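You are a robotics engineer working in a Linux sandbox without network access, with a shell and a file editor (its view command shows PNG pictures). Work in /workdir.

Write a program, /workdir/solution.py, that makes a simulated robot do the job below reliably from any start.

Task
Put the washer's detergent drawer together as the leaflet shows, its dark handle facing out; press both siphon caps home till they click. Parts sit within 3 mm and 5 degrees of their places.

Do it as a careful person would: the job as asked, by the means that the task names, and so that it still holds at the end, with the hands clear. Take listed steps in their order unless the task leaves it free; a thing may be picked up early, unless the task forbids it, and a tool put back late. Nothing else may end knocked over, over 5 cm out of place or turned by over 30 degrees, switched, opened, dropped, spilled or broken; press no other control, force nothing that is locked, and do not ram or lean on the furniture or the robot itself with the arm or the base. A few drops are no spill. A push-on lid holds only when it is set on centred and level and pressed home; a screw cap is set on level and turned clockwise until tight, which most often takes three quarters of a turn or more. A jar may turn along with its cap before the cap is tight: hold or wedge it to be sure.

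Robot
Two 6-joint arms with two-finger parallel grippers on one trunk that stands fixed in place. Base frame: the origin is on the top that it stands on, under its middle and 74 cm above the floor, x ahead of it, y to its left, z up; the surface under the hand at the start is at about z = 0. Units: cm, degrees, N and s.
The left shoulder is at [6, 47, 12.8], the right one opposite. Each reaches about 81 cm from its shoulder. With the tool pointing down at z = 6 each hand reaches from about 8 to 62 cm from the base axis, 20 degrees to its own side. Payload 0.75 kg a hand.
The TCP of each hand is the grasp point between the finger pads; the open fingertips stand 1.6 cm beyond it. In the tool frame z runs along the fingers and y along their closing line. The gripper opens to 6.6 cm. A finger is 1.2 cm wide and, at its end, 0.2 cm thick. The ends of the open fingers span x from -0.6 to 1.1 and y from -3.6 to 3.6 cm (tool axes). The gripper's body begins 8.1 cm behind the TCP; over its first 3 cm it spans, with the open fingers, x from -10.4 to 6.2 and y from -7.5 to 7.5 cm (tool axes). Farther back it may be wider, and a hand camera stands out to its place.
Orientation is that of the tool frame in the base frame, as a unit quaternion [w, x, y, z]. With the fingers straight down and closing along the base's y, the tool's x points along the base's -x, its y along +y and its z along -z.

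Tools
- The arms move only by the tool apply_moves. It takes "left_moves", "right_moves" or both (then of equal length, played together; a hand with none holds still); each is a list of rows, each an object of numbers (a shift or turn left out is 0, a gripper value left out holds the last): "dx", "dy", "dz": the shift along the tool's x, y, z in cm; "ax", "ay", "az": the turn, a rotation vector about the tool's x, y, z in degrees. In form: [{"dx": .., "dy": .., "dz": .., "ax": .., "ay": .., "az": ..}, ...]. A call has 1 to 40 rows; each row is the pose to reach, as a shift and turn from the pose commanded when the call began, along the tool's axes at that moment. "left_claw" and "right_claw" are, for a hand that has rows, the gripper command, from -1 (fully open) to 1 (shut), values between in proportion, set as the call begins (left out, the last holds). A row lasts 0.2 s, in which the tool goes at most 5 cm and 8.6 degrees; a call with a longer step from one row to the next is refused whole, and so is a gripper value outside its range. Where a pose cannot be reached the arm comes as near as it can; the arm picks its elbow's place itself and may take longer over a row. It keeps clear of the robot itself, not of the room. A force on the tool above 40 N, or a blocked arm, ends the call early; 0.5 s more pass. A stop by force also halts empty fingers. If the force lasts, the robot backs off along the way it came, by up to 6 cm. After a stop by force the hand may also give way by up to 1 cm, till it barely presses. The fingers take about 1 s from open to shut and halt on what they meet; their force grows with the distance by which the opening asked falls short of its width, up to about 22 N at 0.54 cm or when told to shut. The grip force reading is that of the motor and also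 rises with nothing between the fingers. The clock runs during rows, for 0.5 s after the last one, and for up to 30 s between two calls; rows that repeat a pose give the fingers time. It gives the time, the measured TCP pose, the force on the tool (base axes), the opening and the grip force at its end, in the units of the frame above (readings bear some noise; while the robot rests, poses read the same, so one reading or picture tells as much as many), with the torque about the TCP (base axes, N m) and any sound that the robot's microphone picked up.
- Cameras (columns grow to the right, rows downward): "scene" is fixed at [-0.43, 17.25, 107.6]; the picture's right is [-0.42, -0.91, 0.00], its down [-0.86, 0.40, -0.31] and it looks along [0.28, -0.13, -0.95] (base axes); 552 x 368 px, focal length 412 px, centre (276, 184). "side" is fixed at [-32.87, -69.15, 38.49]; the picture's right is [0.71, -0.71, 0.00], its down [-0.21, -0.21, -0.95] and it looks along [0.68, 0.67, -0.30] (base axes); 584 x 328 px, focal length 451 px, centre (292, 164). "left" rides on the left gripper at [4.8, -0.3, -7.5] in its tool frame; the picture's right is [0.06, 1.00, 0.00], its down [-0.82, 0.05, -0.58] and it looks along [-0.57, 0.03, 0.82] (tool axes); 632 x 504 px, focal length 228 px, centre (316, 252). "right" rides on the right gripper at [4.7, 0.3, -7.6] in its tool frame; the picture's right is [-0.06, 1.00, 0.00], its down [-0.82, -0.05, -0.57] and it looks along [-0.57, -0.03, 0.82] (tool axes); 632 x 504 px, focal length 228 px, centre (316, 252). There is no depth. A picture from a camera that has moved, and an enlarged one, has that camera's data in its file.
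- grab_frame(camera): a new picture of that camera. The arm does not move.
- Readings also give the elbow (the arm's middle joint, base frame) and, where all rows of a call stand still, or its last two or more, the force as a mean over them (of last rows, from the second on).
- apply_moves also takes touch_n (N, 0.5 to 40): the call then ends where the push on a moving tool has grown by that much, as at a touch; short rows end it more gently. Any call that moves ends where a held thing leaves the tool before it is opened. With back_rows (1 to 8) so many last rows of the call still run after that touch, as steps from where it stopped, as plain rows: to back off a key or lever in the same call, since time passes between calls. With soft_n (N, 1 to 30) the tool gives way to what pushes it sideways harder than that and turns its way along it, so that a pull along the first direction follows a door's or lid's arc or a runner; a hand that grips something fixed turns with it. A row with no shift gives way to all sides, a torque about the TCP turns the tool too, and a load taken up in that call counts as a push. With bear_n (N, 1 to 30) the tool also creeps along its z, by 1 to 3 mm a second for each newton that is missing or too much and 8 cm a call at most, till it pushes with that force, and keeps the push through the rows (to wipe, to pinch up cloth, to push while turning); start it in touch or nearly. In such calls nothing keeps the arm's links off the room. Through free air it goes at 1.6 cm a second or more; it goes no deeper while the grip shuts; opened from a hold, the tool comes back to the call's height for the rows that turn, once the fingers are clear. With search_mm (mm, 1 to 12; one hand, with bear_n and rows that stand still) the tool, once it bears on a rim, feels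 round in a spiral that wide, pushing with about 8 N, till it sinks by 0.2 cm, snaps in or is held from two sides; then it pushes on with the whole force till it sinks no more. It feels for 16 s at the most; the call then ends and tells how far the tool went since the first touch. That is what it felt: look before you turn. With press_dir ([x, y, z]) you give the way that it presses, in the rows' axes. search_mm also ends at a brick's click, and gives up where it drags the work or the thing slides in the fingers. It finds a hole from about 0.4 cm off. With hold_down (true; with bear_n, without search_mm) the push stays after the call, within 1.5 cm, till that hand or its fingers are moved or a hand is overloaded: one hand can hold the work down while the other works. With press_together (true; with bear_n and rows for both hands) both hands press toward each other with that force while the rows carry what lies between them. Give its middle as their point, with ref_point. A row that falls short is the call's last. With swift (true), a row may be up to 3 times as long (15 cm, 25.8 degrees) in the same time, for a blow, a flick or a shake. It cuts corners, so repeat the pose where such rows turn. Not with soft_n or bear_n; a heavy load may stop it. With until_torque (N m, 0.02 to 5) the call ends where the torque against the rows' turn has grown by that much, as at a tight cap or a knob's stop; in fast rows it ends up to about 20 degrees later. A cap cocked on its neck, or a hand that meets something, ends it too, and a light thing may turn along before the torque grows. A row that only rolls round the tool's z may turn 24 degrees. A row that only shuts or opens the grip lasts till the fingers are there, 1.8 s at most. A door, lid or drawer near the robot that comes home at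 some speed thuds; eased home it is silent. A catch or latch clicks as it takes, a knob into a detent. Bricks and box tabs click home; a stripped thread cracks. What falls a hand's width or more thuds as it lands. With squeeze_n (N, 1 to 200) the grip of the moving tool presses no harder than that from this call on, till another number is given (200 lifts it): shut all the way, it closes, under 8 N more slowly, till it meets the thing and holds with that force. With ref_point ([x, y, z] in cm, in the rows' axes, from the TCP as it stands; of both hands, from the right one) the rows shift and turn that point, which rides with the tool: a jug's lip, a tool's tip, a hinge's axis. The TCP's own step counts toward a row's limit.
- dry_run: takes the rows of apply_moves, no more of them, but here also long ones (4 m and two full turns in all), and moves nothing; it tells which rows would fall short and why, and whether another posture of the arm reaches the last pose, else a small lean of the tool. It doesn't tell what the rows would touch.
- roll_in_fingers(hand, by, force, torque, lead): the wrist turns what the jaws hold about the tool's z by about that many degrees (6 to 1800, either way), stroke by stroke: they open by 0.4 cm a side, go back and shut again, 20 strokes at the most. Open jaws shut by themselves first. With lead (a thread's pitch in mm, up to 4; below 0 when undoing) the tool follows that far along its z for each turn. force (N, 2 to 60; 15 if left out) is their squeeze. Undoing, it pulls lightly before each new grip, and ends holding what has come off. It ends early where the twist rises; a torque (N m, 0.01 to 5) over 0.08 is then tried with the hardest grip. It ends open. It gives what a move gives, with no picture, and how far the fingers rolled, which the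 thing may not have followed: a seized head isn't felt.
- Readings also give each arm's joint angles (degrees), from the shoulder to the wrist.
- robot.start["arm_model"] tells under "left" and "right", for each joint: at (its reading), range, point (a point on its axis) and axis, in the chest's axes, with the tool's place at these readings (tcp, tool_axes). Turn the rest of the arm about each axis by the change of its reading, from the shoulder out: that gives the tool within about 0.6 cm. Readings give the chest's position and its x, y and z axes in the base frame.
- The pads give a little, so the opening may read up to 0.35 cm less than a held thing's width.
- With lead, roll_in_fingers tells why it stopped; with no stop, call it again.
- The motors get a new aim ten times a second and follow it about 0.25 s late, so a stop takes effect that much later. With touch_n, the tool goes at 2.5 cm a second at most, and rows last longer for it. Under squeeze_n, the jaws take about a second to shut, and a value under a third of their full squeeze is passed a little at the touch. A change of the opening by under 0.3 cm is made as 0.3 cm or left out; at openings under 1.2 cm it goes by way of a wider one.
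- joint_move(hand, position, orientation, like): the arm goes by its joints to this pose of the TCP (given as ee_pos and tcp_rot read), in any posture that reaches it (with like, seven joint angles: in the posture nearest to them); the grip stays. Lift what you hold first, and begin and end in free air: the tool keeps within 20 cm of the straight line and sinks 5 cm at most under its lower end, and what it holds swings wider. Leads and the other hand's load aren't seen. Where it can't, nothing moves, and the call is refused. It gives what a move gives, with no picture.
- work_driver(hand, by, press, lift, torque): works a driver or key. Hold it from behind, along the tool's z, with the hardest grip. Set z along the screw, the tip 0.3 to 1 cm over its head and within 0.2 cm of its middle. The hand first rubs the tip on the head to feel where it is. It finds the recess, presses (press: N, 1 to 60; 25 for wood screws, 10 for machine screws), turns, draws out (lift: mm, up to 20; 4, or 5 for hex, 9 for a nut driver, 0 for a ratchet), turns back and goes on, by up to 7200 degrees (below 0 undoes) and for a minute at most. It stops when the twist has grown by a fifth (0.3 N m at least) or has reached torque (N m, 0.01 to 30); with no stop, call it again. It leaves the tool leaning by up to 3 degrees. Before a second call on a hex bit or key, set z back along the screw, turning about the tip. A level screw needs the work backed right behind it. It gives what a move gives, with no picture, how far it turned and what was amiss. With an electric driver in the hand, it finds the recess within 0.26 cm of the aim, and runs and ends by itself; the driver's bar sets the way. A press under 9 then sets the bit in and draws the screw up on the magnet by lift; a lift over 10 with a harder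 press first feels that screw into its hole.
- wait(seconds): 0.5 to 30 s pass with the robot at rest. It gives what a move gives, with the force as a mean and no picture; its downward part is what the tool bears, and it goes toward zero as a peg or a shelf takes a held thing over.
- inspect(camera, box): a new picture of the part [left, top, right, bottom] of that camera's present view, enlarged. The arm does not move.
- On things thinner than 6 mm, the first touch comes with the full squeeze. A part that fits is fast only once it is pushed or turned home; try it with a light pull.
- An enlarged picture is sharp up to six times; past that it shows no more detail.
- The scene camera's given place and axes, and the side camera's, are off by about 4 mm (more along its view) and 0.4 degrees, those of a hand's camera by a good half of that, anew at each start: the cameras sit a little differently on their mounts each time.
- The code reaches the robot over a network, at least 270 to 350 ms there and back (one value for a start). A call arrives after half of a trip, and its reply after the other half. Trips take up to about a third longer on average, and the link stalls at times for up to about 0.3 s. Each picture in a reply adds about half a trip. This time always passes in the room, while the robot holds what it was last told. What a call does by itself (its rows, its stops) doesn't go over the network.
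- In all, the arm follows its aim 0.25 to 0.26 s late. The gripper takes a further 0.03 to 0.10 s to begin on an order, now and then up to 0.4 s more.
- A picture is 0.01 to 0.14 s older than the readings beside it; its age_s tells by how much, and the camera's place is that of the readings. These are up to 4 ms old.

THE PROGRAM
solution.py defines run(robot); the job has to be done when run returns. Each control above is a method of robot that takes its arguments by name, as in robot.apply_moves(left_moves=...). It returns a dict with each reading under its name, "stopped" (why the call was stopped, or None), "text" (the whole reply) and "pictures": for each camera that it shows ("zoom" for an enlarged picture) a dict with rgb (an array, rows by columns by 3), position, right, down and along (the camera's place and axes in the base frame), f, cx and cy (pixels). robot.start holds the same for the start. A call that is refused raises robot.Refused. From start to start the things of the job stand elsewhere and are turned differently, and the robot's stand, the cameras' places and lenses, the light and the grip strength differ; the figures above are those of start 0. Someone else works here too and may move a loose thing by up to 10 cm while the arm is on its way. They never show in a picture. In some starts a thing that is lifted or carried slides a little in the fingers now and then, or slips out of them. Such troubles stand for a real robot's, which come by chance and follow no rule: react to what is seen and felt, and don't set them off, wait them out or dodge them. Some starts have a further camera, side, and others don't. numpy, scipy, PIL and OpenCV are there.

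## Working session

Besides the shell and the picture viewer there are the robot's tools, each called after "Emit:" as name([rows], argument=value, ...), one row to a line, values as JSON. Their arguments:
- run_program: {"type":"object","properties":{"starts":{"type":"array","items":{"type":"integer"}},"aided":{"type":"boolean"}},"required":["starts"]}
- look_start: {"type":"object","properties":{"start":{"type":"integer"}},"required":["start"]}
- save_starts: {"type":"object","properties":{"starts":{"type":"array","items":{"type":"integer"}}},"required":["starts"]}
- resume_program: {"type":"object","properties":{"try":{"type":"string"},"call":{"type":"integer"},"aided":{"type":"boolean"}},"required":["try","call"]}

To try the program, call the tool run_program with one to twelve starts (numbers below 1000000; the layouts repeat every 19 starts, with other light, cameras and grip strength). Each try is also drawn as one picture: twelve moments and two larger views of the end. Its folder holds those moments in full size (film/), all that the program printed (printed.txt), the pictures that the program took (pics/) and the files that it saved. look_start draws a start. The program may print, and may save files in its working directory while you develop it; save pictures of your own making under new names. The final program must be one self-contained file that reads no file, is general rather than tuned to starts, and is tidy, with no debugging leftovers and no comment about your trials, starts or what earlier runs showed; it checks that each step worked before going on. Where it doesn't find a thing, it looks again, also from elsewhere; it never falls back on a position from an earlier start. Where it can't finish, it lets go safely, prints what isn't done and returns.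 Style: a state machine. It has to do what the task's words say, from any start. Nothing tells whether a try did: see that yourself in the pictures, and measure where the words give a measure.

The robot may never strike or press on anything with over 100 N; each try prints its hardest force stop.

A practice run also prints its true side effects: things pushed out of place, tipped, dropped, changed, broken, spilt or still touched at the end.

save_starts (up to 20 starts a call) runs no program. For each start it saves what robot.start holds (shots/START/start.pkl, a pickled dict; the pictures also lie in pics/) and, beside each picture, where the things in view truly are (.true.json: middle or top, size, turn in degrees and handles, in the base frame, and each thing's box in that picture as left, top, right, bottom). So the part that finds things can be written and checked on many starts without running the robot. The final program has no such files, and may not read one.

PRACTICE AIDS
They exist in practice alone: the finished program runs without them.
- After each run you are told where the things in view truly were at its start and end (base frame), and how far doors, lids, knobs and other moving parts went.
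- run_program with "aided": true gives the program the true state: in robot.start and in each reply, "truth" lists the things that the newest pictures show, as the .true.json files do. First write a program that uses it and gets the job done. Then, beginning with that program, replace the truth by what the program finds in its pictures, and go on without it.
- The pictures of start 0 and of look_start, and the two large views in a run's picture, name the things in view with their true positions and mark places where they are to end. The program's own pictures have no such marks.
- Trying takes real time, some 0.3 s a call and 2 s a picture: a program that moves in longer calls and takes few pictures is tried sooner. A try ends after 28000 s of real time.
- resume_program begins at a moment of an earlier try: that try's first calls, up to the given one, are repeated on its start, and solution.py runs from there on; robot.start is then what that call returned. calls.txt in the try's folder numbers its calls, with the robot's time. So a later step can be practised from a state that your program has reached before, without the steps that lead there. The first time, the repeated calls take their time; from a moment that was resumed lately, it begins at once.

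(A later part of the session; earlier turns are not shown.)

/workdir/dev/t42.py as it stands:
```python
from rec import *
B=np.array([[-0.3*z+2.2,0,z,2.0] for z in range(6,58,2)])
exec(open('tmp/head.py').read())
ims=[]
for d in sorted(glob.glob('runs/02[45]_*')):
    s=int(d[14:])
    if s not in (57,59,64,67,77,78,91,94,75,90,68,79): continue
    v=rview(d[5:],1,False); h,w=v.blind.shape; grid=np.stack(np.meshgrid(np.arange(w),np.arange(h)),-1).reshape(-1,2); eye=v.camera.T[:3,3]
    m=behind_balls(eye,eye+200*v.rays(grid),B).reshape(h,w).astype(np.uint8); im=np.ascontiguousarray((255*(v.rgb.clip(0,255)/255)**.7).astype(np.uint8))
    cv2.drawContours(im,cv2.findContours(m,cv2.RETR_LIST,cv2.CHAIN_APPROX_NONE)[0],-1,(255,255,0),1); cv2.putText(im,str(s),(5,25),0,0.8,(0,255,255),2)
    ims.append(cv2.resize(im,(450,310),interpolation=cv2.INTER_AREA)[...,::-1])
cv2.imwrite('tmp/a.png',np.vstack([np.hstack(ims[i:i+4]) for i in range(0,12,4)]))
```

View /workdir/tmp/a.png

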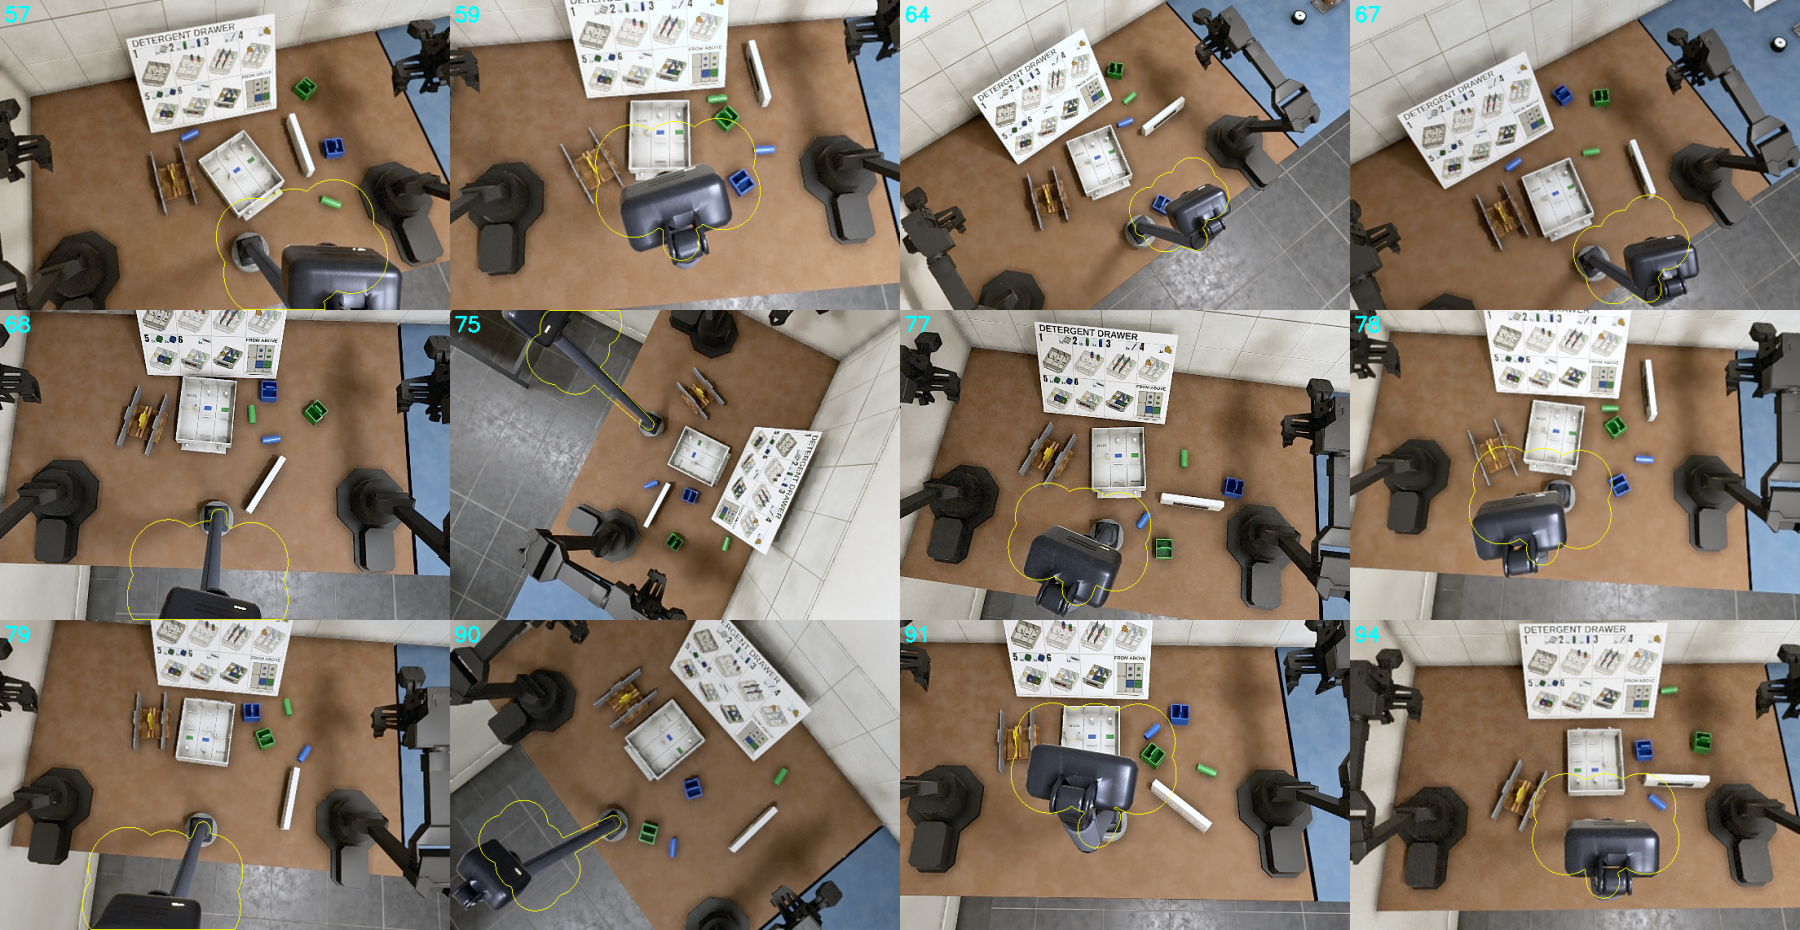

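```bash
cd /workdir; cat > tmp/head.py <<'E'
B=np.array([[2.0 - 0.29 * z, 0, z, 2.0] for z in range(6, 68, 2)] + [[x, y, 70.5, 2.5] for x in (-13.6, -11.8) for y in (-4, -1.3, 1.3, 4)])
E
python dev/t42.py
```

```text
(no output)
```

View /workdir/tmp/a.png

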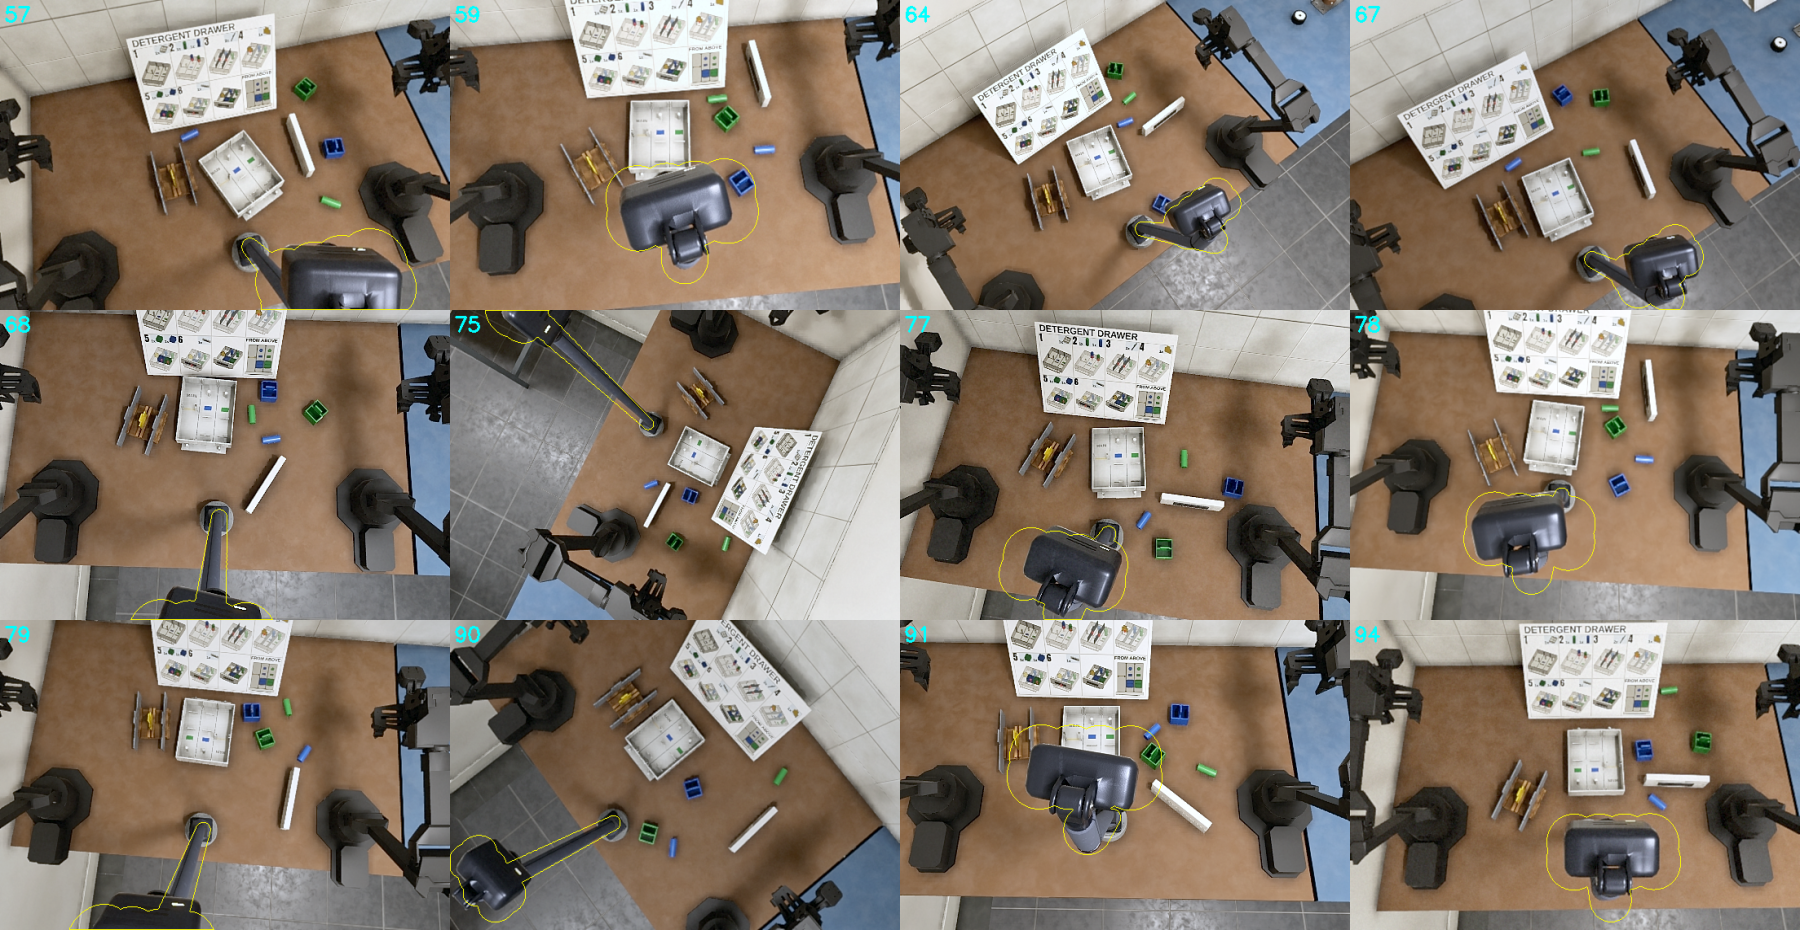

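```bash
cd /workdir; wc -l dev/p[0-9][0-9]_*.py; cat dev/p00_*.py dev/p10_*.py dev/p20_*.py dev/p25_*.py
```

```text
    11 dev/p00_head.py
    78 dev/p10_geom.py
    48 dev/p15_kin.py
    51 dev/p17_calib.py
   161 dev/p20_shapes.py
   169 dev/p25_things.py
   222 dev/p30_vision.py
   191 dev/p35_find.py
    81 dev/p40_room.py
   237 dev/p45_hand.py
   224 dev/p50_plan.py
   163 dev/p60_world.py
   340 dev/p70_skills.py
   134 dev/p80_machine.py
  2110 total
import collections
import contextlib
import functools
import itertools
import math

import cv2
import numpy as np
from scipy.spatial.distance import cdist
from scipy.spatial.transform import Rotation

# ----------------------------------------------------------------------------
# Poses: 4 x 4 matrices in cm; angles are degrees unless a name says otherwise
# ----------------------------------------------------------------------------

UP = np.array([0.0, 0.0, 1.0])


def unit(v):
    v = np.asarray(v, float)
    return v / np.maximum(np.linalg.norm(v, axis=-1, keepdims=True), 1e-12)


def pose(p=(0, 0, 0), R=None):
    T = np.eye(4)
    T[:3, 3] = p
    if R is not None:
        T[:3, :3] = R
    return T


def shift(x=0.0, y=0.0, z=0.0):
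    return pose((x, y, z))


def turn(axis, angle):
    c, s = math.cos(math.radians(angle)), math.sin(math.radians(angle))
    i, j = {"x": (1, 2), "y": (2, 0), "z": (0, 1)}[axis]
    T = np.eye(4)
    T[i, i], T[i, j], T[j, i], T[j, j] = c, -s, s, c
    return T


def inv(T):
    return pose(-T[:3, :3].T @ T[:3, 3], T[:3, :3].T)


def carry(T, points):
    return np.asarray(points, float) @ T[:3, :3].T + T[:3, 3]


def from_twist(v):
    """The pose for a shift (cm) and a rotation vector (radians)."""
    return pose(v[:3], cv2.Rodrigues(np.array(v[3:], float))[0])


def to_twist(T):
    return np.r_[T[:3, 3], Rotation.from_matrix(T[:3, :3]).as_rotvec()]


def gap(A, B):
    """The distance and the angle between two poses."""
    v = to_twist(inv(A) @ B)
    return float(np.linalg.norm(v[:3])), math.degrees(np.linalg.norm(v[3:]))


def yaw_of(T):
    return math.degrees(math.atan2(T[1, 0], T[0, 0]))


def wrap(angle):
    return (angle + 180.0) % 360.0 - 180.0


def angle_between(a, b):
    return math.degrees(math.acos(float(np.clip(unit(a) @ unit(b), -1, 1))))


def skew(v):
    return np.array([[0, -v[2], v[1]], [v[2], 0, -v[0]], [-v[1], v[0], 0]])


def adjoint(T):
    A = np.zeros((6, 6))
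    A[:3, :3] = A[3:, 3:] = T[:3, :3]
    A[:3, 3:] = skew(T[:3, 3]) @ T[:3, :3]
    return A


# ----------------------------------------------------------------------------
# Shapes of the parts
# ----------------------------------------------------------------------------

def block(x0, x1, y0, y1, z0, z1):
    return np.array([[x0, y0, z0], [x1, y1, z1]], float)


def slab(x, y, size_x, size_y, z0, z1):
    return block(x - size_x / 2, x + size_x / 2, y - size_y / 2, y + size_y / 2, z0, z1)


BEVEL = 0.04


class Shape:
    """A part of one colour, made of blocks and upright rods, with points along its edges.

    `blocks` give edges except within `blanks`, `hiders` only hide what is behind them,
    `rods` are (x, y, radius, z0, z1) and `marks` are (block, face normal, colour) patches.
    """

    def __init__(self, colour, blocks=(), hiders=(), rods=(), marks=(), blanks=(), step=0.25):
        self.colour, self.rods, self.step, self.blanks = colour, list(rods), step, list(blanks)
        self.solid = np.array(list(blocks) + list(hiders)).reshape(-1, 2, 3)
        self.boxes = np.array(list(self.solid) + [slab(x, y, 2 * r, 2 * r, a, b) for x, y, r, a, b in rods])
        self.bounds = np.array([self.boxes[:, 0].min(0), self.boxes[:, 1].max(0)])
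        self.middle = self.bounds.mean(0)
        rims = [[x + r * math.cos(a), y + r * math.sin(a), z] for x, y, r, *ends in rods for z in ends
                for a in np.arange(8) * math.pi / 4]
        self.corners = np.array([c for box in self.solid for c in itertools.product(*box.T)] + rims)
        found = [self._block_edges(b) for b in blocks] + [self._mark_edges(*m) for m in marks]
        found = [edge for edges in found for edge in edges]
        self.edges = [np.concatenate(c) for c in zip(*found)] if found else None

    def _line(self, box, axis, corner):
        count = max(2, round((box[1, axis] - box[0, axis]) / self.step))
        points = np.tile(corner, (count, 1))
        points[:, axis] = box[0, axis] + (np.arange(count) + 0.5) / count * (box[1, axis] - box[0, axis])
        return points

    def _filled(self, points):
        p, boxes = points[:, None], np.array(list(self.solid) + self.blanks)
        return ((p > boxes[:, 0]) & (p < boxes[:, 1])).all(2).any(1)

    def _block_edges(self, box):
        """Per outer edge: points, the normals of its two faces, and no mark colour."""
        for a, b, c in ((0, 1, 2), (1, 2, 0), (2, 0, 1)):
            for sb, sc in itertools.product((0, 1), (0, 1)):
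                corner = np.zeros(3)
                corner[b], corner[c] = box[sb, b], box[sc, c]
                n1, n2 = np.eye(3)[b] * (2 * sb - 1), np.eye(3)[c] * (2 * sc - 1)
                p = self._line(box, a, corner)
                p = p[~(self._filled(p + 0.02 * (n1 - n2)) | self._filled(p + 0.02 * (n2 - n1)))]
                yield p, np.tile(n1, (len(p), 1)), np.tile(n2, (len(p), 1)), np.full(len(p), "", "U6")

    def _mark_edges(self, box, normal, colour):
        """Per side of a patch: points, its normal, the way out of it, and its colour."""
        c = int(np.argmax(np.abs(normal)))
        for a, b in itertools.permutations([i for i in range(3) if i != c]):
            if box[1, a] - box[0, a] < 0.5:
                continue
            for sb in (0, 1):
                corner = np.zeros(3)
                corner[b], corner[c] = box[sb, b], box[int(normal[c] > 0), c]
                p = self._line(box, a, corner)
                out = np.eye(3)[b] * (2 * sb - 1)
                yield p, np.tile(normal, (len(p), 1)), np.tile(out, (len(p), 1)), np.full(len(p), colour, "U6")

    def outline(self, eye):
        """Edges facing an eye: points, tangents, ways outward, kinds and colours.

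        The kind is 0 at an outline, 1 at a crease under a top face and 2 at a mark.
        """
        found = []
        if self.edges is not None:
            p, n1, n2, mark = self.edges
            ray = unit(eye - p)
            f1, f2 = (ray * n1).sum(1), (ray * n2).sum(1)
            is_mark = mark != ""
            crease = (np.minimum(f1, f2) > 0) & ~is_mark
            swap = np.where(crease, n2[:, 2] > 0.5, (f2 > f1) & ~is_mark)
            face, out = np.where(swap[:, None], n2, n1), np.where(swap[:, None], n1, n2)
            facing = np.where(swap, f2, f1)
            keep = (facing > 0.1) & ~(crease & ((face[:, 2] < 0.5) | (np.minimum(f1, f2) < 0.08)))
            kind = np.where(is_mark, 2, crease.astype(int))
            colour = np.where(is_mark, mark, self.colour)
            found.append([v[keep] for v in (p, np.cross(n1, n2), out, kind, colour)])
        for rod in self.rods:
            p, tangent, out = self._rod_outline(rod, eye)
            found.append([p, tangent, out, np.zeros(len(p), int), np.full(len(p), self.colour, "U6")])
        return [np.concatenate(c) for c in zip(*found)]

    def _rod_outline(self, rod, eye):
        x, y, r, z0, z1 = rod
        axis = np.array([x, y, 0.0])
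        away = eye - axis
        heading = math.atan2(away[1], away[0])
        half = math.acos(min(1.0, r / max(math.hypot(away[0], away[1]), 1e-6)))
        # Seen at a glancing angle, the side shines and shows no paint.
        glancing, pieces = abs(unit(away - (z0 + z1) / 2 * UP)[2]) > 0.93, []
        heights = np.arange(z0 + 0.3, z1 - 0.25, self.step / 2)
        for a in (heading - half, heading + half) if not glancing else ():
            out = np.tile([math.cos(a), math.sin(a), 0.0], (len(heights), 1))
            pieces.append((axis + r * out + heights[:, None] * UP, np.tile(UP, (len(heights), 1)), out))
        a = np.arange(0, 2 * math.pi, self.step / 2 / r)
        radial = np.c_[np.cos(a), np.sin(a), 0 * a]
        for z, sign in ((z0, -1), (z1, 1)):
            p = axis + r * radial + z * UP
            side_seen, end_seen = ((eye - p) * radial).sum(1) > 0, sign * (eye[2] - z) > 0
            keep = (side_seen != end_seen) & (end_seen or not glancing)
            out = unit(radial + sign * UP)
            pieces.append(((p - BEVEL * out)[keep], np.cross(UP, radial)[keep], out[keep]))
        return [np.concatenate(c) for c in zip(*pieces)]

    def hit(self, eye, points):
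        """How far toward each point, as a fraction of the way, a ray from the eye meets the shape."""
        ray = points - eye
        ray = np.where(np.abs(ray) < 1e-9, 1e-9, ray)
        first = np.full(len(points), np.inf)
        for lo, hi in self.solid:
            a, b = (lo - eye) / ray, (hi - eye) / ray
            enter, leave = np.minimum(a, b).max(1), np.maximum(a, b).min(1)
            first = np.where((enter < leave) & (enter > 0), np.minimum(first, enter), first)
        for x, y, r, z0, z1 in self.rods:
            e = eye[:2] - (x, y)
            qa, qb = (ray[:, :2] ** 2).sum(1), ray[:, :2] @ e
            root = np.sqrt(np.maximum(qb ** 2 - qa * (e @ e - (r - 0.03) ** 2), 0))
            a, b = (z0 + 0.05 - eye[2]) / ray[:, 2], (z1 - 0.05 - eye[2]) / ray[:, 2]
            enter = np.maximum((-qb - root) / qa, np.minimum(a, b))
            leave = np.minimum((-qb + root) / qa, np.maximum(a, b))
            first = np.where((enter < leave) & (enter > 0), np.minimum(first, enter), first)
        return first

    def contains(self, points):
        p = points[:, None]
        return ((p > self.solid[:, 0]) & (p < self.solid[:, 1])).all(2).any(1)


class Assembly:
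    """A body with other shapes fixed to it, each at a pose that is square to the body."""

    def __init__(self, body, fixed):
        self.colour, self.members = body.colour, [(body, np.eye(4))] + fixed
        self.boxes = np.concatenate([np.sort(carry(T, shape.boxes), 1) for shape, T in self.members])
        self.corners = np.concatenate([carry(T, shape.corners) for shape, T in self.members])
        self.bounds, self.middle = np.array([self.corners.min(0), self.corners.max(0)]), body.middle

    def outline(self, eye):
        found = []
        for shape, T in self.members:
            p, tangent, out, kind, colour = shape.outline(carry(inv(T), eye))
            p, keep = carry(T, p), np.ones(len(p), bool)
            for other, place in self.members:
                if other is not shape:
                    keep &= ~other.contains(carry(inv(place), p))
            found.append([v[keep] for v in (p, tangent @ T[:3, :3].T, out @ T[:3, :3].T, kind, colour)])
        return [np.concatenate(c) for c in zip(*found)]

    def hit(self, eye, points):
        return np.min([shape.hit(carry(inv(T), eye), carry(inv(T), points)) for shape, T in self.members], 0)
# ----------------------------------------------------------------------------
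# The things of the job
# ----------------------------------------------------------------------------

FLOOR, RIM, LEDGE = 0.4, 4.4, 0.8
DIVIDER_X, BAY_X = 2.7, {"blue": 0.0, "green": 5.5}
POST_Y, POST_TOP, INSERT_Y, GATE_X, GATE_Y, PEG_Y, PEG_TOP = 6.2, 3.5, -4.0, -5.68, 1.0, -10.95, 3.2
CAP_RADIUS, CAP_LENGTH, PLATE_HEIGHT = 1.05, 5.6, 5.8
HOLDER_FLOOR, HOLDER_PITCH = 0.8, 4.5
LEAFLET_LEAN, LEAFLET_DEPTH = 30.0, 19.0
FINGERTIP, FULL_OPENING = 1.6, 6.6
HALF_TURN = turn("z", 180)
SWIVELS = (0, -14, 14, -28, 28)


def tool_down(yaw, lean=0.0):
    """The tool pointing down; a lean moves the wrist toward `yaw` and raises the camera's side."""
    return turn("z", yaw) @ turn("y", 180 + lean)


def with_tip_at(tip, attitude):
    return pose(tip) @ attitude @ shift(z=-FINGERTIP)


class Grip:
    """A tool pose in a thing's frame, and the width that the fingers close on."""

    def __init__(self, T, width):
        self.T, self.width = T, width
        self.wide, self.loose = min(FULL_OPENING, width + 2.6), min(FULL_OPENING, width + 1.4)


def top_grips(place, width, leans):
    """Grips across the y of `place`, with the lower corner of the fingertips at its origin."""
    leans = sorted({sign * lean for lean in leans for sign in (-1, 1)})
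    return [Grip(place @ with_tip_at(0.6 * abs(math.sin(math.radians(lean))) * UP, tool_down(yaw, lean)), width)
            for lean in leans for yaw in (0, 180)]


# The side that tells which way round a part lies: its normal, dark spots on lighter ground, and the turn that hides it.
Face = collections.namedtuple("Face", "normal spots ground backward")


class Node:
    """Something with a pose: a camera, or a thing."""

    def __init__(self, T=None):
        self.T = None if T is None else T.copy()


class Thing(Node):
    """Something on the table. Its pose is None while it is not known.

    `rest` is its pose when it rests at the origin, `twins` are the turns that leave it
    alike, and `lookalikes` the moves that leave its outline much alike. It is sought
    within the range of `yaws`.
    """

    def __init__(self, name, shape, grips=(), rest=np.eye(4), twins=(np.eye(4),), lookalikes=(), yaws=(0, 180)):
        super().__init__()
        self.name, self.shape, self.body, self.grips = name, shape, shape, grips
        self.rest, self.twins, self.lookalikes, self.yaws = rest, twins, lookalikes, yaws
        self.radius = np.linalg.norm(np.ptp(shape.bounds, axis=0)) / 2

    def middle(self):
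        return carry(self.T, self.shape.middle)


class Part(Thing):
    """A thing that goes into the drawer.

    `seat` is its place in the drawer's frame, `hurdles` are the heights above that at which
    it has to get through something narrow, and `bias` is the way off its seat in which that is easiest.
    The fingers open at the height `let_go`. `swivels` are the angles by which closing fingers may
    turn it on the table.
    """

    def __init__(self, name, shape, grips, seat, hurdles, let_go=0.0, swivels=(0,), face=None, bias=np.eye(4), **more):
        super().__init__(name, shape, grips, **more)
        self.seat, self.hurdles, self.bias, self.let_go = seat, hurdles, bias, let_go
        self.swivels, self.face = swivels, face
        self.seated = self.examined = self.lifted = False
        self.wants_press = bool(shape.rods)
        self.stands = self.rest[2, 3] != HOLDER_FLOOR
        (x0, y0, _), (x1, y1, _) = shape.bounds
        self.feet = np.array([[x0, 0, 0], [x1, 0, 0], [0, y0, 0], [0, y1, 0]])


def make_drawer():
    """Origin under the middle of the tub; y runs from the front to the back."""
    tub = [block(-8.5, -8.2, -10, 10, 0, RIM), block(8.2, 8.5, -10, 10, 0, RIM),
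           block(-8.2, 8.2, -10, -9.7, 0, RIM), block(-8.2, 8.2, 9.7, 10, 0, RIM),
           block(-7, 7, -12.1, -10, 0, LEDGE)]
    hiders = [block(-8.2, 8.2, -9.7, 9.7, 0, FLOOR), slab(-3.4, GATE_Y, 0.8, 1.0, 0, RIM),
              slab(-7.9, GATE_Y, 0.6, 1.0, 0, RIM)]
    hiders += [slab(x, y, 1.0, 0.6, 0, RIM - 0.05) for x in (-DIVIDER_X, DIVIDER_X) for y in (-9.4, 9.4)]
    hiders += [slab(x, POST_Y, 1.0, 1.0, 0, POST_TOP) for x in BAY_X.values()]
    hiders += [slab(x, INSERT_Y + y, 3.2, 0.3, 0, 1.2) for x in BAY_X.values() for y in (-2.9, 2.9)]
    hiders += [slab(x, PEG_Y, 0.9, 0.9, 0, PEG_TOP) for x in (-5, 5)]
    marks = [(slab(x, 1.9, 2.4, 1.4, 0, FLOOR + 0.02), UP, colour) for colour, x in BAY_X.items()]
    marks += [(slab(x, 0, 0.23, 17.6, 0, FLOOR + 0.02), UP, "line") for x in (-DIVIDER_X, DIVIDER_X)]
    places = [shift(x, y, RIM - 1.2) @ turn("z", 90) for x, y in ((-8.35, -3), (-8.35, 4), (8.35, 1.5))]
    places += [shift(x, y, RIM - 1.2) for x in (-5.6, 0) for y in (-9.85, 9.85)]
    grips = [grip for place in places for grip in top_grips(place, 0.3, (0, 15, 30))]
    lookalikes = [shift(y=-1.0), HALF_TURN, shift(y=-1.0) @ HALF_TURN, shift(y=-2.1) @ HALF_TURN]
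    return Thing("drawer", Shape("white", tub, hiders, marks=marks, step=0.3), grips, lookalikes=lookalikes, yaws=(0, 360))


def make_leaflet():
    """A sheet that leans back toward its y."""
    shape = Shape("white", [block(-21, 21, 0, 0.2, 0, 30.4)], step=0.6)
    return Thing("leaflet", shape, rest=turn("x", -LEAFLET_LEAN), yaws=(-135, -45))


def make_holder():
    bars = [slab(0, y + side, 10, 0.8, 0, 2.2) for y in (-HOLDER_PITCH, 0, HOLDER_PITCH) for side in (-0.6, 0.6)]
    return Thing("holder", Shape("wood", hiders=[slab(0, 0, 10, 12, 0, HOLDER_FLOOR)] + bars))


def make_plate(name, colour, length, tab, seat):
    cuts = [slab(x, 0, 0.8, 0.4, -0.02, 0.4) for x in (-length / 2 + 0.05, length / 2 - 0.05)]
    shape = Shape(colour, [slab(0, 0, length, 0.3, 0, 4.0), slab(0, 0, tab, 0.3, 4.0, PLATE_HEIGHT)],
                  step=0.25 if length > 10 else 0.12, blanks=cuts)
    grips = top_grips(shift(z=4.35), 0.3, (0, 12, 24, 36))
    return Part(name, shape, grips, seat, [RIM - FLOOR], rest=shift(z=HOLDER_FLOOR), twins=(np.eye(4), HALF_TURN),
                lookalikes=[shift(x=x * length) for x in (-0.12, -0.06, 0.06, 0.12)])


def make_insert(name, colour):
    walls = [slab(x, 0, 0.28, 5.4, 0, 3.8) for x in (-2.31, 2.31)]
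    walls += [slab(0, y, 4.34, 0.28, 0, 3.8) for y in (-2.56, 2.56)]
    hiders = [slab(0, 0, 4.4, 4.9, 0, 0.3), slab(0, 0, 4.4, 0.4, 0, 3.8)]
    shape = Shape(colour, walls + [slab(0, 0, 2.6, 0.4, 3.8, 5.8)], hiders, step=0.15)
    grips = top_grips(shift(z=4.25), 0.4, (0, 12, 24, 36, 46, 55))
    grips += top_grips(shift(z=2.2) @ turn("z", 90), 4.9, (46, 55, 62))
    seat = shift(BAY_X[colour], INSERT_Y, FLOOR)
    return Part(name, shape, grips, seat, [PLATE_HEIGHT, 0.75], swivels=SWIVELS, twins=(np.eye(4), HALF_TURN),
                lookalikes=[turn("z", 90)])


def make_fascia():
    """The handle is on the side of -y."""
    shape = Shape("white", [slab(0, 0, 19.0, 1.8, 0, 6.0)], [block(-5.5, 5.5, -1.3, -0.9, 3.0, 4.4)])
    grips = top_grips(shift(z=4.3), 1.8, (0, 12, 24, 36, 46))
    along = np.arange(-4.5, 5, 1.0)
    spots, ground = (np.array([[x, y, z] for x in along]) for y, z in ((-1.2, 3.9), (-0.92, 5.4)))
    face = Face(np.array([0, -1.0, 0]), spots, ground, HALF_TURN)
    return Part("fascia", shape, grips, shift(0, PEG_Y, LEDGE), [RIM - LEDGE], swivels=SWIVELS, face=face,
                bias=shift(y=-0.17))


def make_cap(colour):
    """Origin in the middle of the mouth; z runs to the closed end, and x down when it lies."""
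    shape = Shape(colour, rods=[(0, 0, CAP_RADIUS, 0, CAP_LENGTH)], step=0.2)
    grips = [Grip(shift(z=4.3 if slant < 60 else 2.8) @ tool_down(yaw, lean) @ shift(z=0.55 - FINGERTIP), 2 * CAP_RADIUS)
             for slant in (40, 47, 54, 70, 90, 110, 130) for yaw, lean in ((0, -slant), (180, slant))]
    ring = np.array([[math.cos(a), math.sin(a), 0.0] for a in np.arange(12) * math.pi / 6])
    face = Face(-UP, 0.25 * ring, 0.83 * ring, shift(z=CAP_LENGTH) @ turn("x", 180))
    return Part(f"{colour} cap", shape, grips, shift(BAY_X[colour], POST_Y, FLOOR), [POST_TOP - FLOOR], 1.2, SWIVELS, face,
                rest=shift(-CAP_LENGTH / 2, 0, CAP_RADIUS) @ turn("y", 90), twins=[turn("z", a) for a in range(0, 360, 15)])


def make_parts():
    """The parts in the order of the leaflet."""
    dividers = [make_plate(f"{name} divider", "grey", 19.2, 4.0, shift(x, 0, FLOOR) @ turn("z", 90))
                for name, x in (("right", DIVIDER_X), ("left", -DIVIDER_X))]
    gate = make_plate("gate", "yellow", 4.8, 2.4, shift(GATE_X, GATE_Y, FLOOR))
    inserts = [make_insert("softener insert", "blue"), make_insert("bleach insert", "green")]
    return [make_cap("blue"), make_cap("green"), *dividers, gate, *inserts, make_fascia()]
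```

```bash
cd /workdir; cat dev/p60_*.py
```

```text
# ----------------------------------------------------------------------------
# What is known of the table, and the looks that keep it up to date
# ----------------------------------------------------------------------------

NEAREST_WALL = 59.5


def globe(middle, radius):
    """Points that span a ball."""
    return middle + radius * np.r_[np.eye(3), -np.eye(3), unit(list(itertools.product((-1, 1), repeat=3)))]


class World:
    """The hands, and the things where they were last seen."""

    def __init__(self, robot):
        self.link = Link(robot)
        self.hands = [Hand(self.link, side) for side in SIDE]
        self.drawer, self.leaflet, self.holder, self.parts = make_drawer(), make_leaflet(), make_holder(), make_parts()
        self.things = [self.leaflet, self.drawer, self.holder] + self.parts
        self.gate = next(part for part in self.parts if part.name == "gate")
        self.lenses = {name: View(picture) for name, picture in robot.start["pictures"].items()}
        self.gains = {"scene": white_balance(self.lenses["scene"].rgb)}
        self.side_wall, self.drawer_at_first = NEAREST_WALL, None

    def other(self, hand):
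        return next(other for other in self.hands if other is not hand)

    def hand_with(self, thing):
        return next((hand for hand in self.hands if hand.load is thing), None)

    def known(self, *but):
        return [thing for thing in self.things if thing.T is not None and thing not in but]

    def room(self, *but, beside=None):
        """The room without these things and what the hands hold; with the other arm, if it is for the hand `beside`."""
        held = [hand.load for hand in self.hands]
        groups = [(np.eye(4), [*FURNITURE, block(-50, 150, self.side_wall, 99, -9, 150)])]
        groups += [(thing.T, thing.shape.boxes) for thing in self.known(*but, *held)]
        if self.leaflet.T is not None:
            groups.append((self.leaflet.T @ inv(self.leaflet.rest), [block(-21, 21, LEAFLET_DEPTH - 4, 40, 0, 26)]))
            wall = self.leaflet.T[0, 3] + LEAFLET_DEPTH
            groups.append((np.eye(4), [block(wall, wall + 20, -99, 99, -9, 150)]))
        if beside is None:
            return Room(groups)
        other = self.other(beside)
        if other.load is not None:
            groups.append((other.load.T, other.load.shape.boxes))
        return Room(groups, other.balls())

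    def view(self, hand=None, around=None):
        """A picture from a hand's camera or else the scene's, enlarged around these points if any are given."""
        name = hand.side if hand else "scene"
        lens, box = self.lenses[name], None
        if around is not None:
            c = carry(inv(hand.camera() if hand else lens.told), around)
            u = np.clip(lens.project(c), 0, lens.size)
            part = max((np.ptp(u, axis=0) / lens.size).max(), 1 / 6, lens.f / max(c[:, 2].mean(), 1.0) / 40)
            if part < 0.9:
                corner = np.clip((u.min(0) + u.max(0) - part * lens.size) / 2, 0, (1 - part) * lens.size)
                box = [int(round(v)) for v in (*corner, *(corner + part * lens.size))]
        picture = self.link.picture(name, box)
        view = View(picture, Node(hand.camera()) if hand else None, self.gains.get(name, 1.0))
        view.blind = self._arms_in(view, hand)
        return view

    def _arms_in(self, view, own):
        """Where the arms hide the table. The fingers' outline is taken from their dark paint."""
        height, width = view.blind.shape
        eye, grid = view.camera.T[:3, 3], np.stack(np.meshgrid(np.arange(1.5, width, 4), np.arange(1.5, height, 4)), -1)
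        far = eye + 200 * view.rays(grid.reshape(-1, 2))
        fingers = np.concatenate([hand.balls()[:FINGER_BALLS] + (0, 0, 0, 0.25) for hand in self.hands])
        arms = np.concatenate([hand.balls()[FINGER_BALLS:] for hand in self.hands if hand is not own])
        arms, fingers = (cv2.resize(behind_balls(eye, far, balls).reshape(grid.shape[:2]).astype(np.float32), (width, height))
                         for balls in (arms, fingers))
        dark = cv2.morphologyEx((likeness(view.soft, "dark") > 0.6).astype(np.float32), cv2.MORPH_OPEN, np.ones((3, 3)))
        return np.maximum(arms, fingers * cv2.dilate(dark, np.ones((5, 5))))

    def find_side_wall(self, hand):
        """Look where the wood of the table ends beside a hand."""
        view, ys = self.view(hand), np.arange(NEAREST_WALL - 3, 80, 0.2)
        strip = np.array([[[x, y, 0.0] for y in ys] for x in hand.tool()[0, 3] + np.arange(-8.0, 2.0)])
        wood = view.sample(1 - likeness(view.soft, "grey"), view.pixels(strip)).mean(0) > 0.5
        self.side_wall = max(NEAREST_WALL, ys[np.argmin(wood[:-1].tolist() + [False])] - 0.5)

    def put(self, thing, T):
        """Note a thing's pose. The holder of the plates is where the gate stands."""
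        if thing is self.gate and not thing.lifted:
            self.holder.T = None if T is None else T @ inv(thing.rest)
        thing.T = T

    def join(self, part):
        """A seated part is from then on seen as a piece of the drawer."""
        part.seated, part.T = True, None
        self.drawer.shape = Assembly(self.drawer.body, [(some.shape, some.seat) for some in self.parts if some.seated])

    def confirm(self, thing, T, hand=None, doubtful=True):
        """Look closely at whether a thing rests near T, and if so keep its exact pose."""
        was = thing.T
        view = self.view(hand, globe(carry(T, thing.shape.middle), thing.radius + 1.5))
        reach = 0.6 + thing.radius / 20
        for attempt in range(2):
            self.put(thing, T)
            starts = [[(thing, T @ move)] for move in [np.eye(4), *thing.lookalikes]]
            quality, _ = best_fit([(view, thing)], starts, lambda: [table_tie(thing)], self.known(), reach,
                                  1.0 if doubtful else 0.75)
            shown = Edges(view, thing, self.known()).search(4).open.sum() / max(1, len(Edges(view, thing).p))
            if quality > (GOOD_FIT if attempt else 0.72) and shown > 0.3:
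                self.put(thing, thing.T)
                return True
            T = thing.T if quality > GOOD_FIT or not doubtful else next(iter(self.guesses(thing, view)), T)
        self.put(thing, was)
        return False

    def guesses(self, thing, view):
        """Likely poses of a thing, where there is room for it. The dividers stand in the holder's outer slots."""
        found = Silhouette(view, thing, self.known(self.holder)).guesses()
        if thing.shape.colour == "grey" and self.holder.T is not None:
            found = [self.holder.T @ shift(y=y) @ thing.rest for y in (-HOLDER_PITCH, HOLDER_PITCH)] + found
        others = [other for other in self.known(thing, self.holder) if other is not self.leaflet]
        room = self.room(thing, self.holder)
        return [T for T in found if thing is self.leaflet or (room.gap(part_balls(thing.shape, T), table=False) > -1.5 and all(
            np.linalg.norm(carry(T, thing.shape.middle) - other.middle()) > 1.5 for other in others))]

    def seek(self, thing, view, hand=None):
        """Look for a thing anywhere in a view."""
        guesses = self.guesses(thing, view)
        if thing is self.leaflet and guesses:
            thing.T = guesses[0]
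            return True
        thing.examined = False
        return any(self.confirm(thing, T, hand) for T in guesses)

    def scene_views(self, whole, near, radius):
        """Ever more trouble to find a thing: near where it was, in the whole picture, and bit by bit."""
        if near is not None:
            yield self.view(around=globe(near, radius + 8))
        yield whole
        for x, y in itertools.product((28, 8, 48), (22, -22, 0, -42, 42)):
            yield self.view(around=globe(np.array([x, y, 2.0]), 15))

    def survey(self, wanted=()):
        """Check with the scene camera where everything is, `wanted` things closely. Returns what it cannot find."""
        view = self.view()
        loose = [part for part in self.parts if not part.seated and not self.hand_with(part)]
        lost = {}
        for thing in [self.drawer, self.leaflet] + sorted(loose, key=lambda part: (part.shape.colour == "grey", -part.radius)):
            if thing.T is None:
                lost[thing] = None
            elif thing is not self.leaflet:
                rate = Silhouette(view, thing, self.known(self.holder)).rate(place_of(thing, thing.T)[None])[0]
                if (thing in wanted or rate < 0.2) and not self.confirm(thing, thing.T, doubtful=False):
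                    lost[thing] = thing.middle()
        for thing in lost:
            if thing is not self.drawer:
                self.put(thing, None)
        missing = []
        for thing, near in lost.items():
            if thing.shape.colour == "grey" and self.holder.T is not None:
                near = self.holder.middle()
            if not any(self.seek(thing, some) for some in self.scene_views(view, near, thing.radius)):
                missing.append(thing)
        return missing
```

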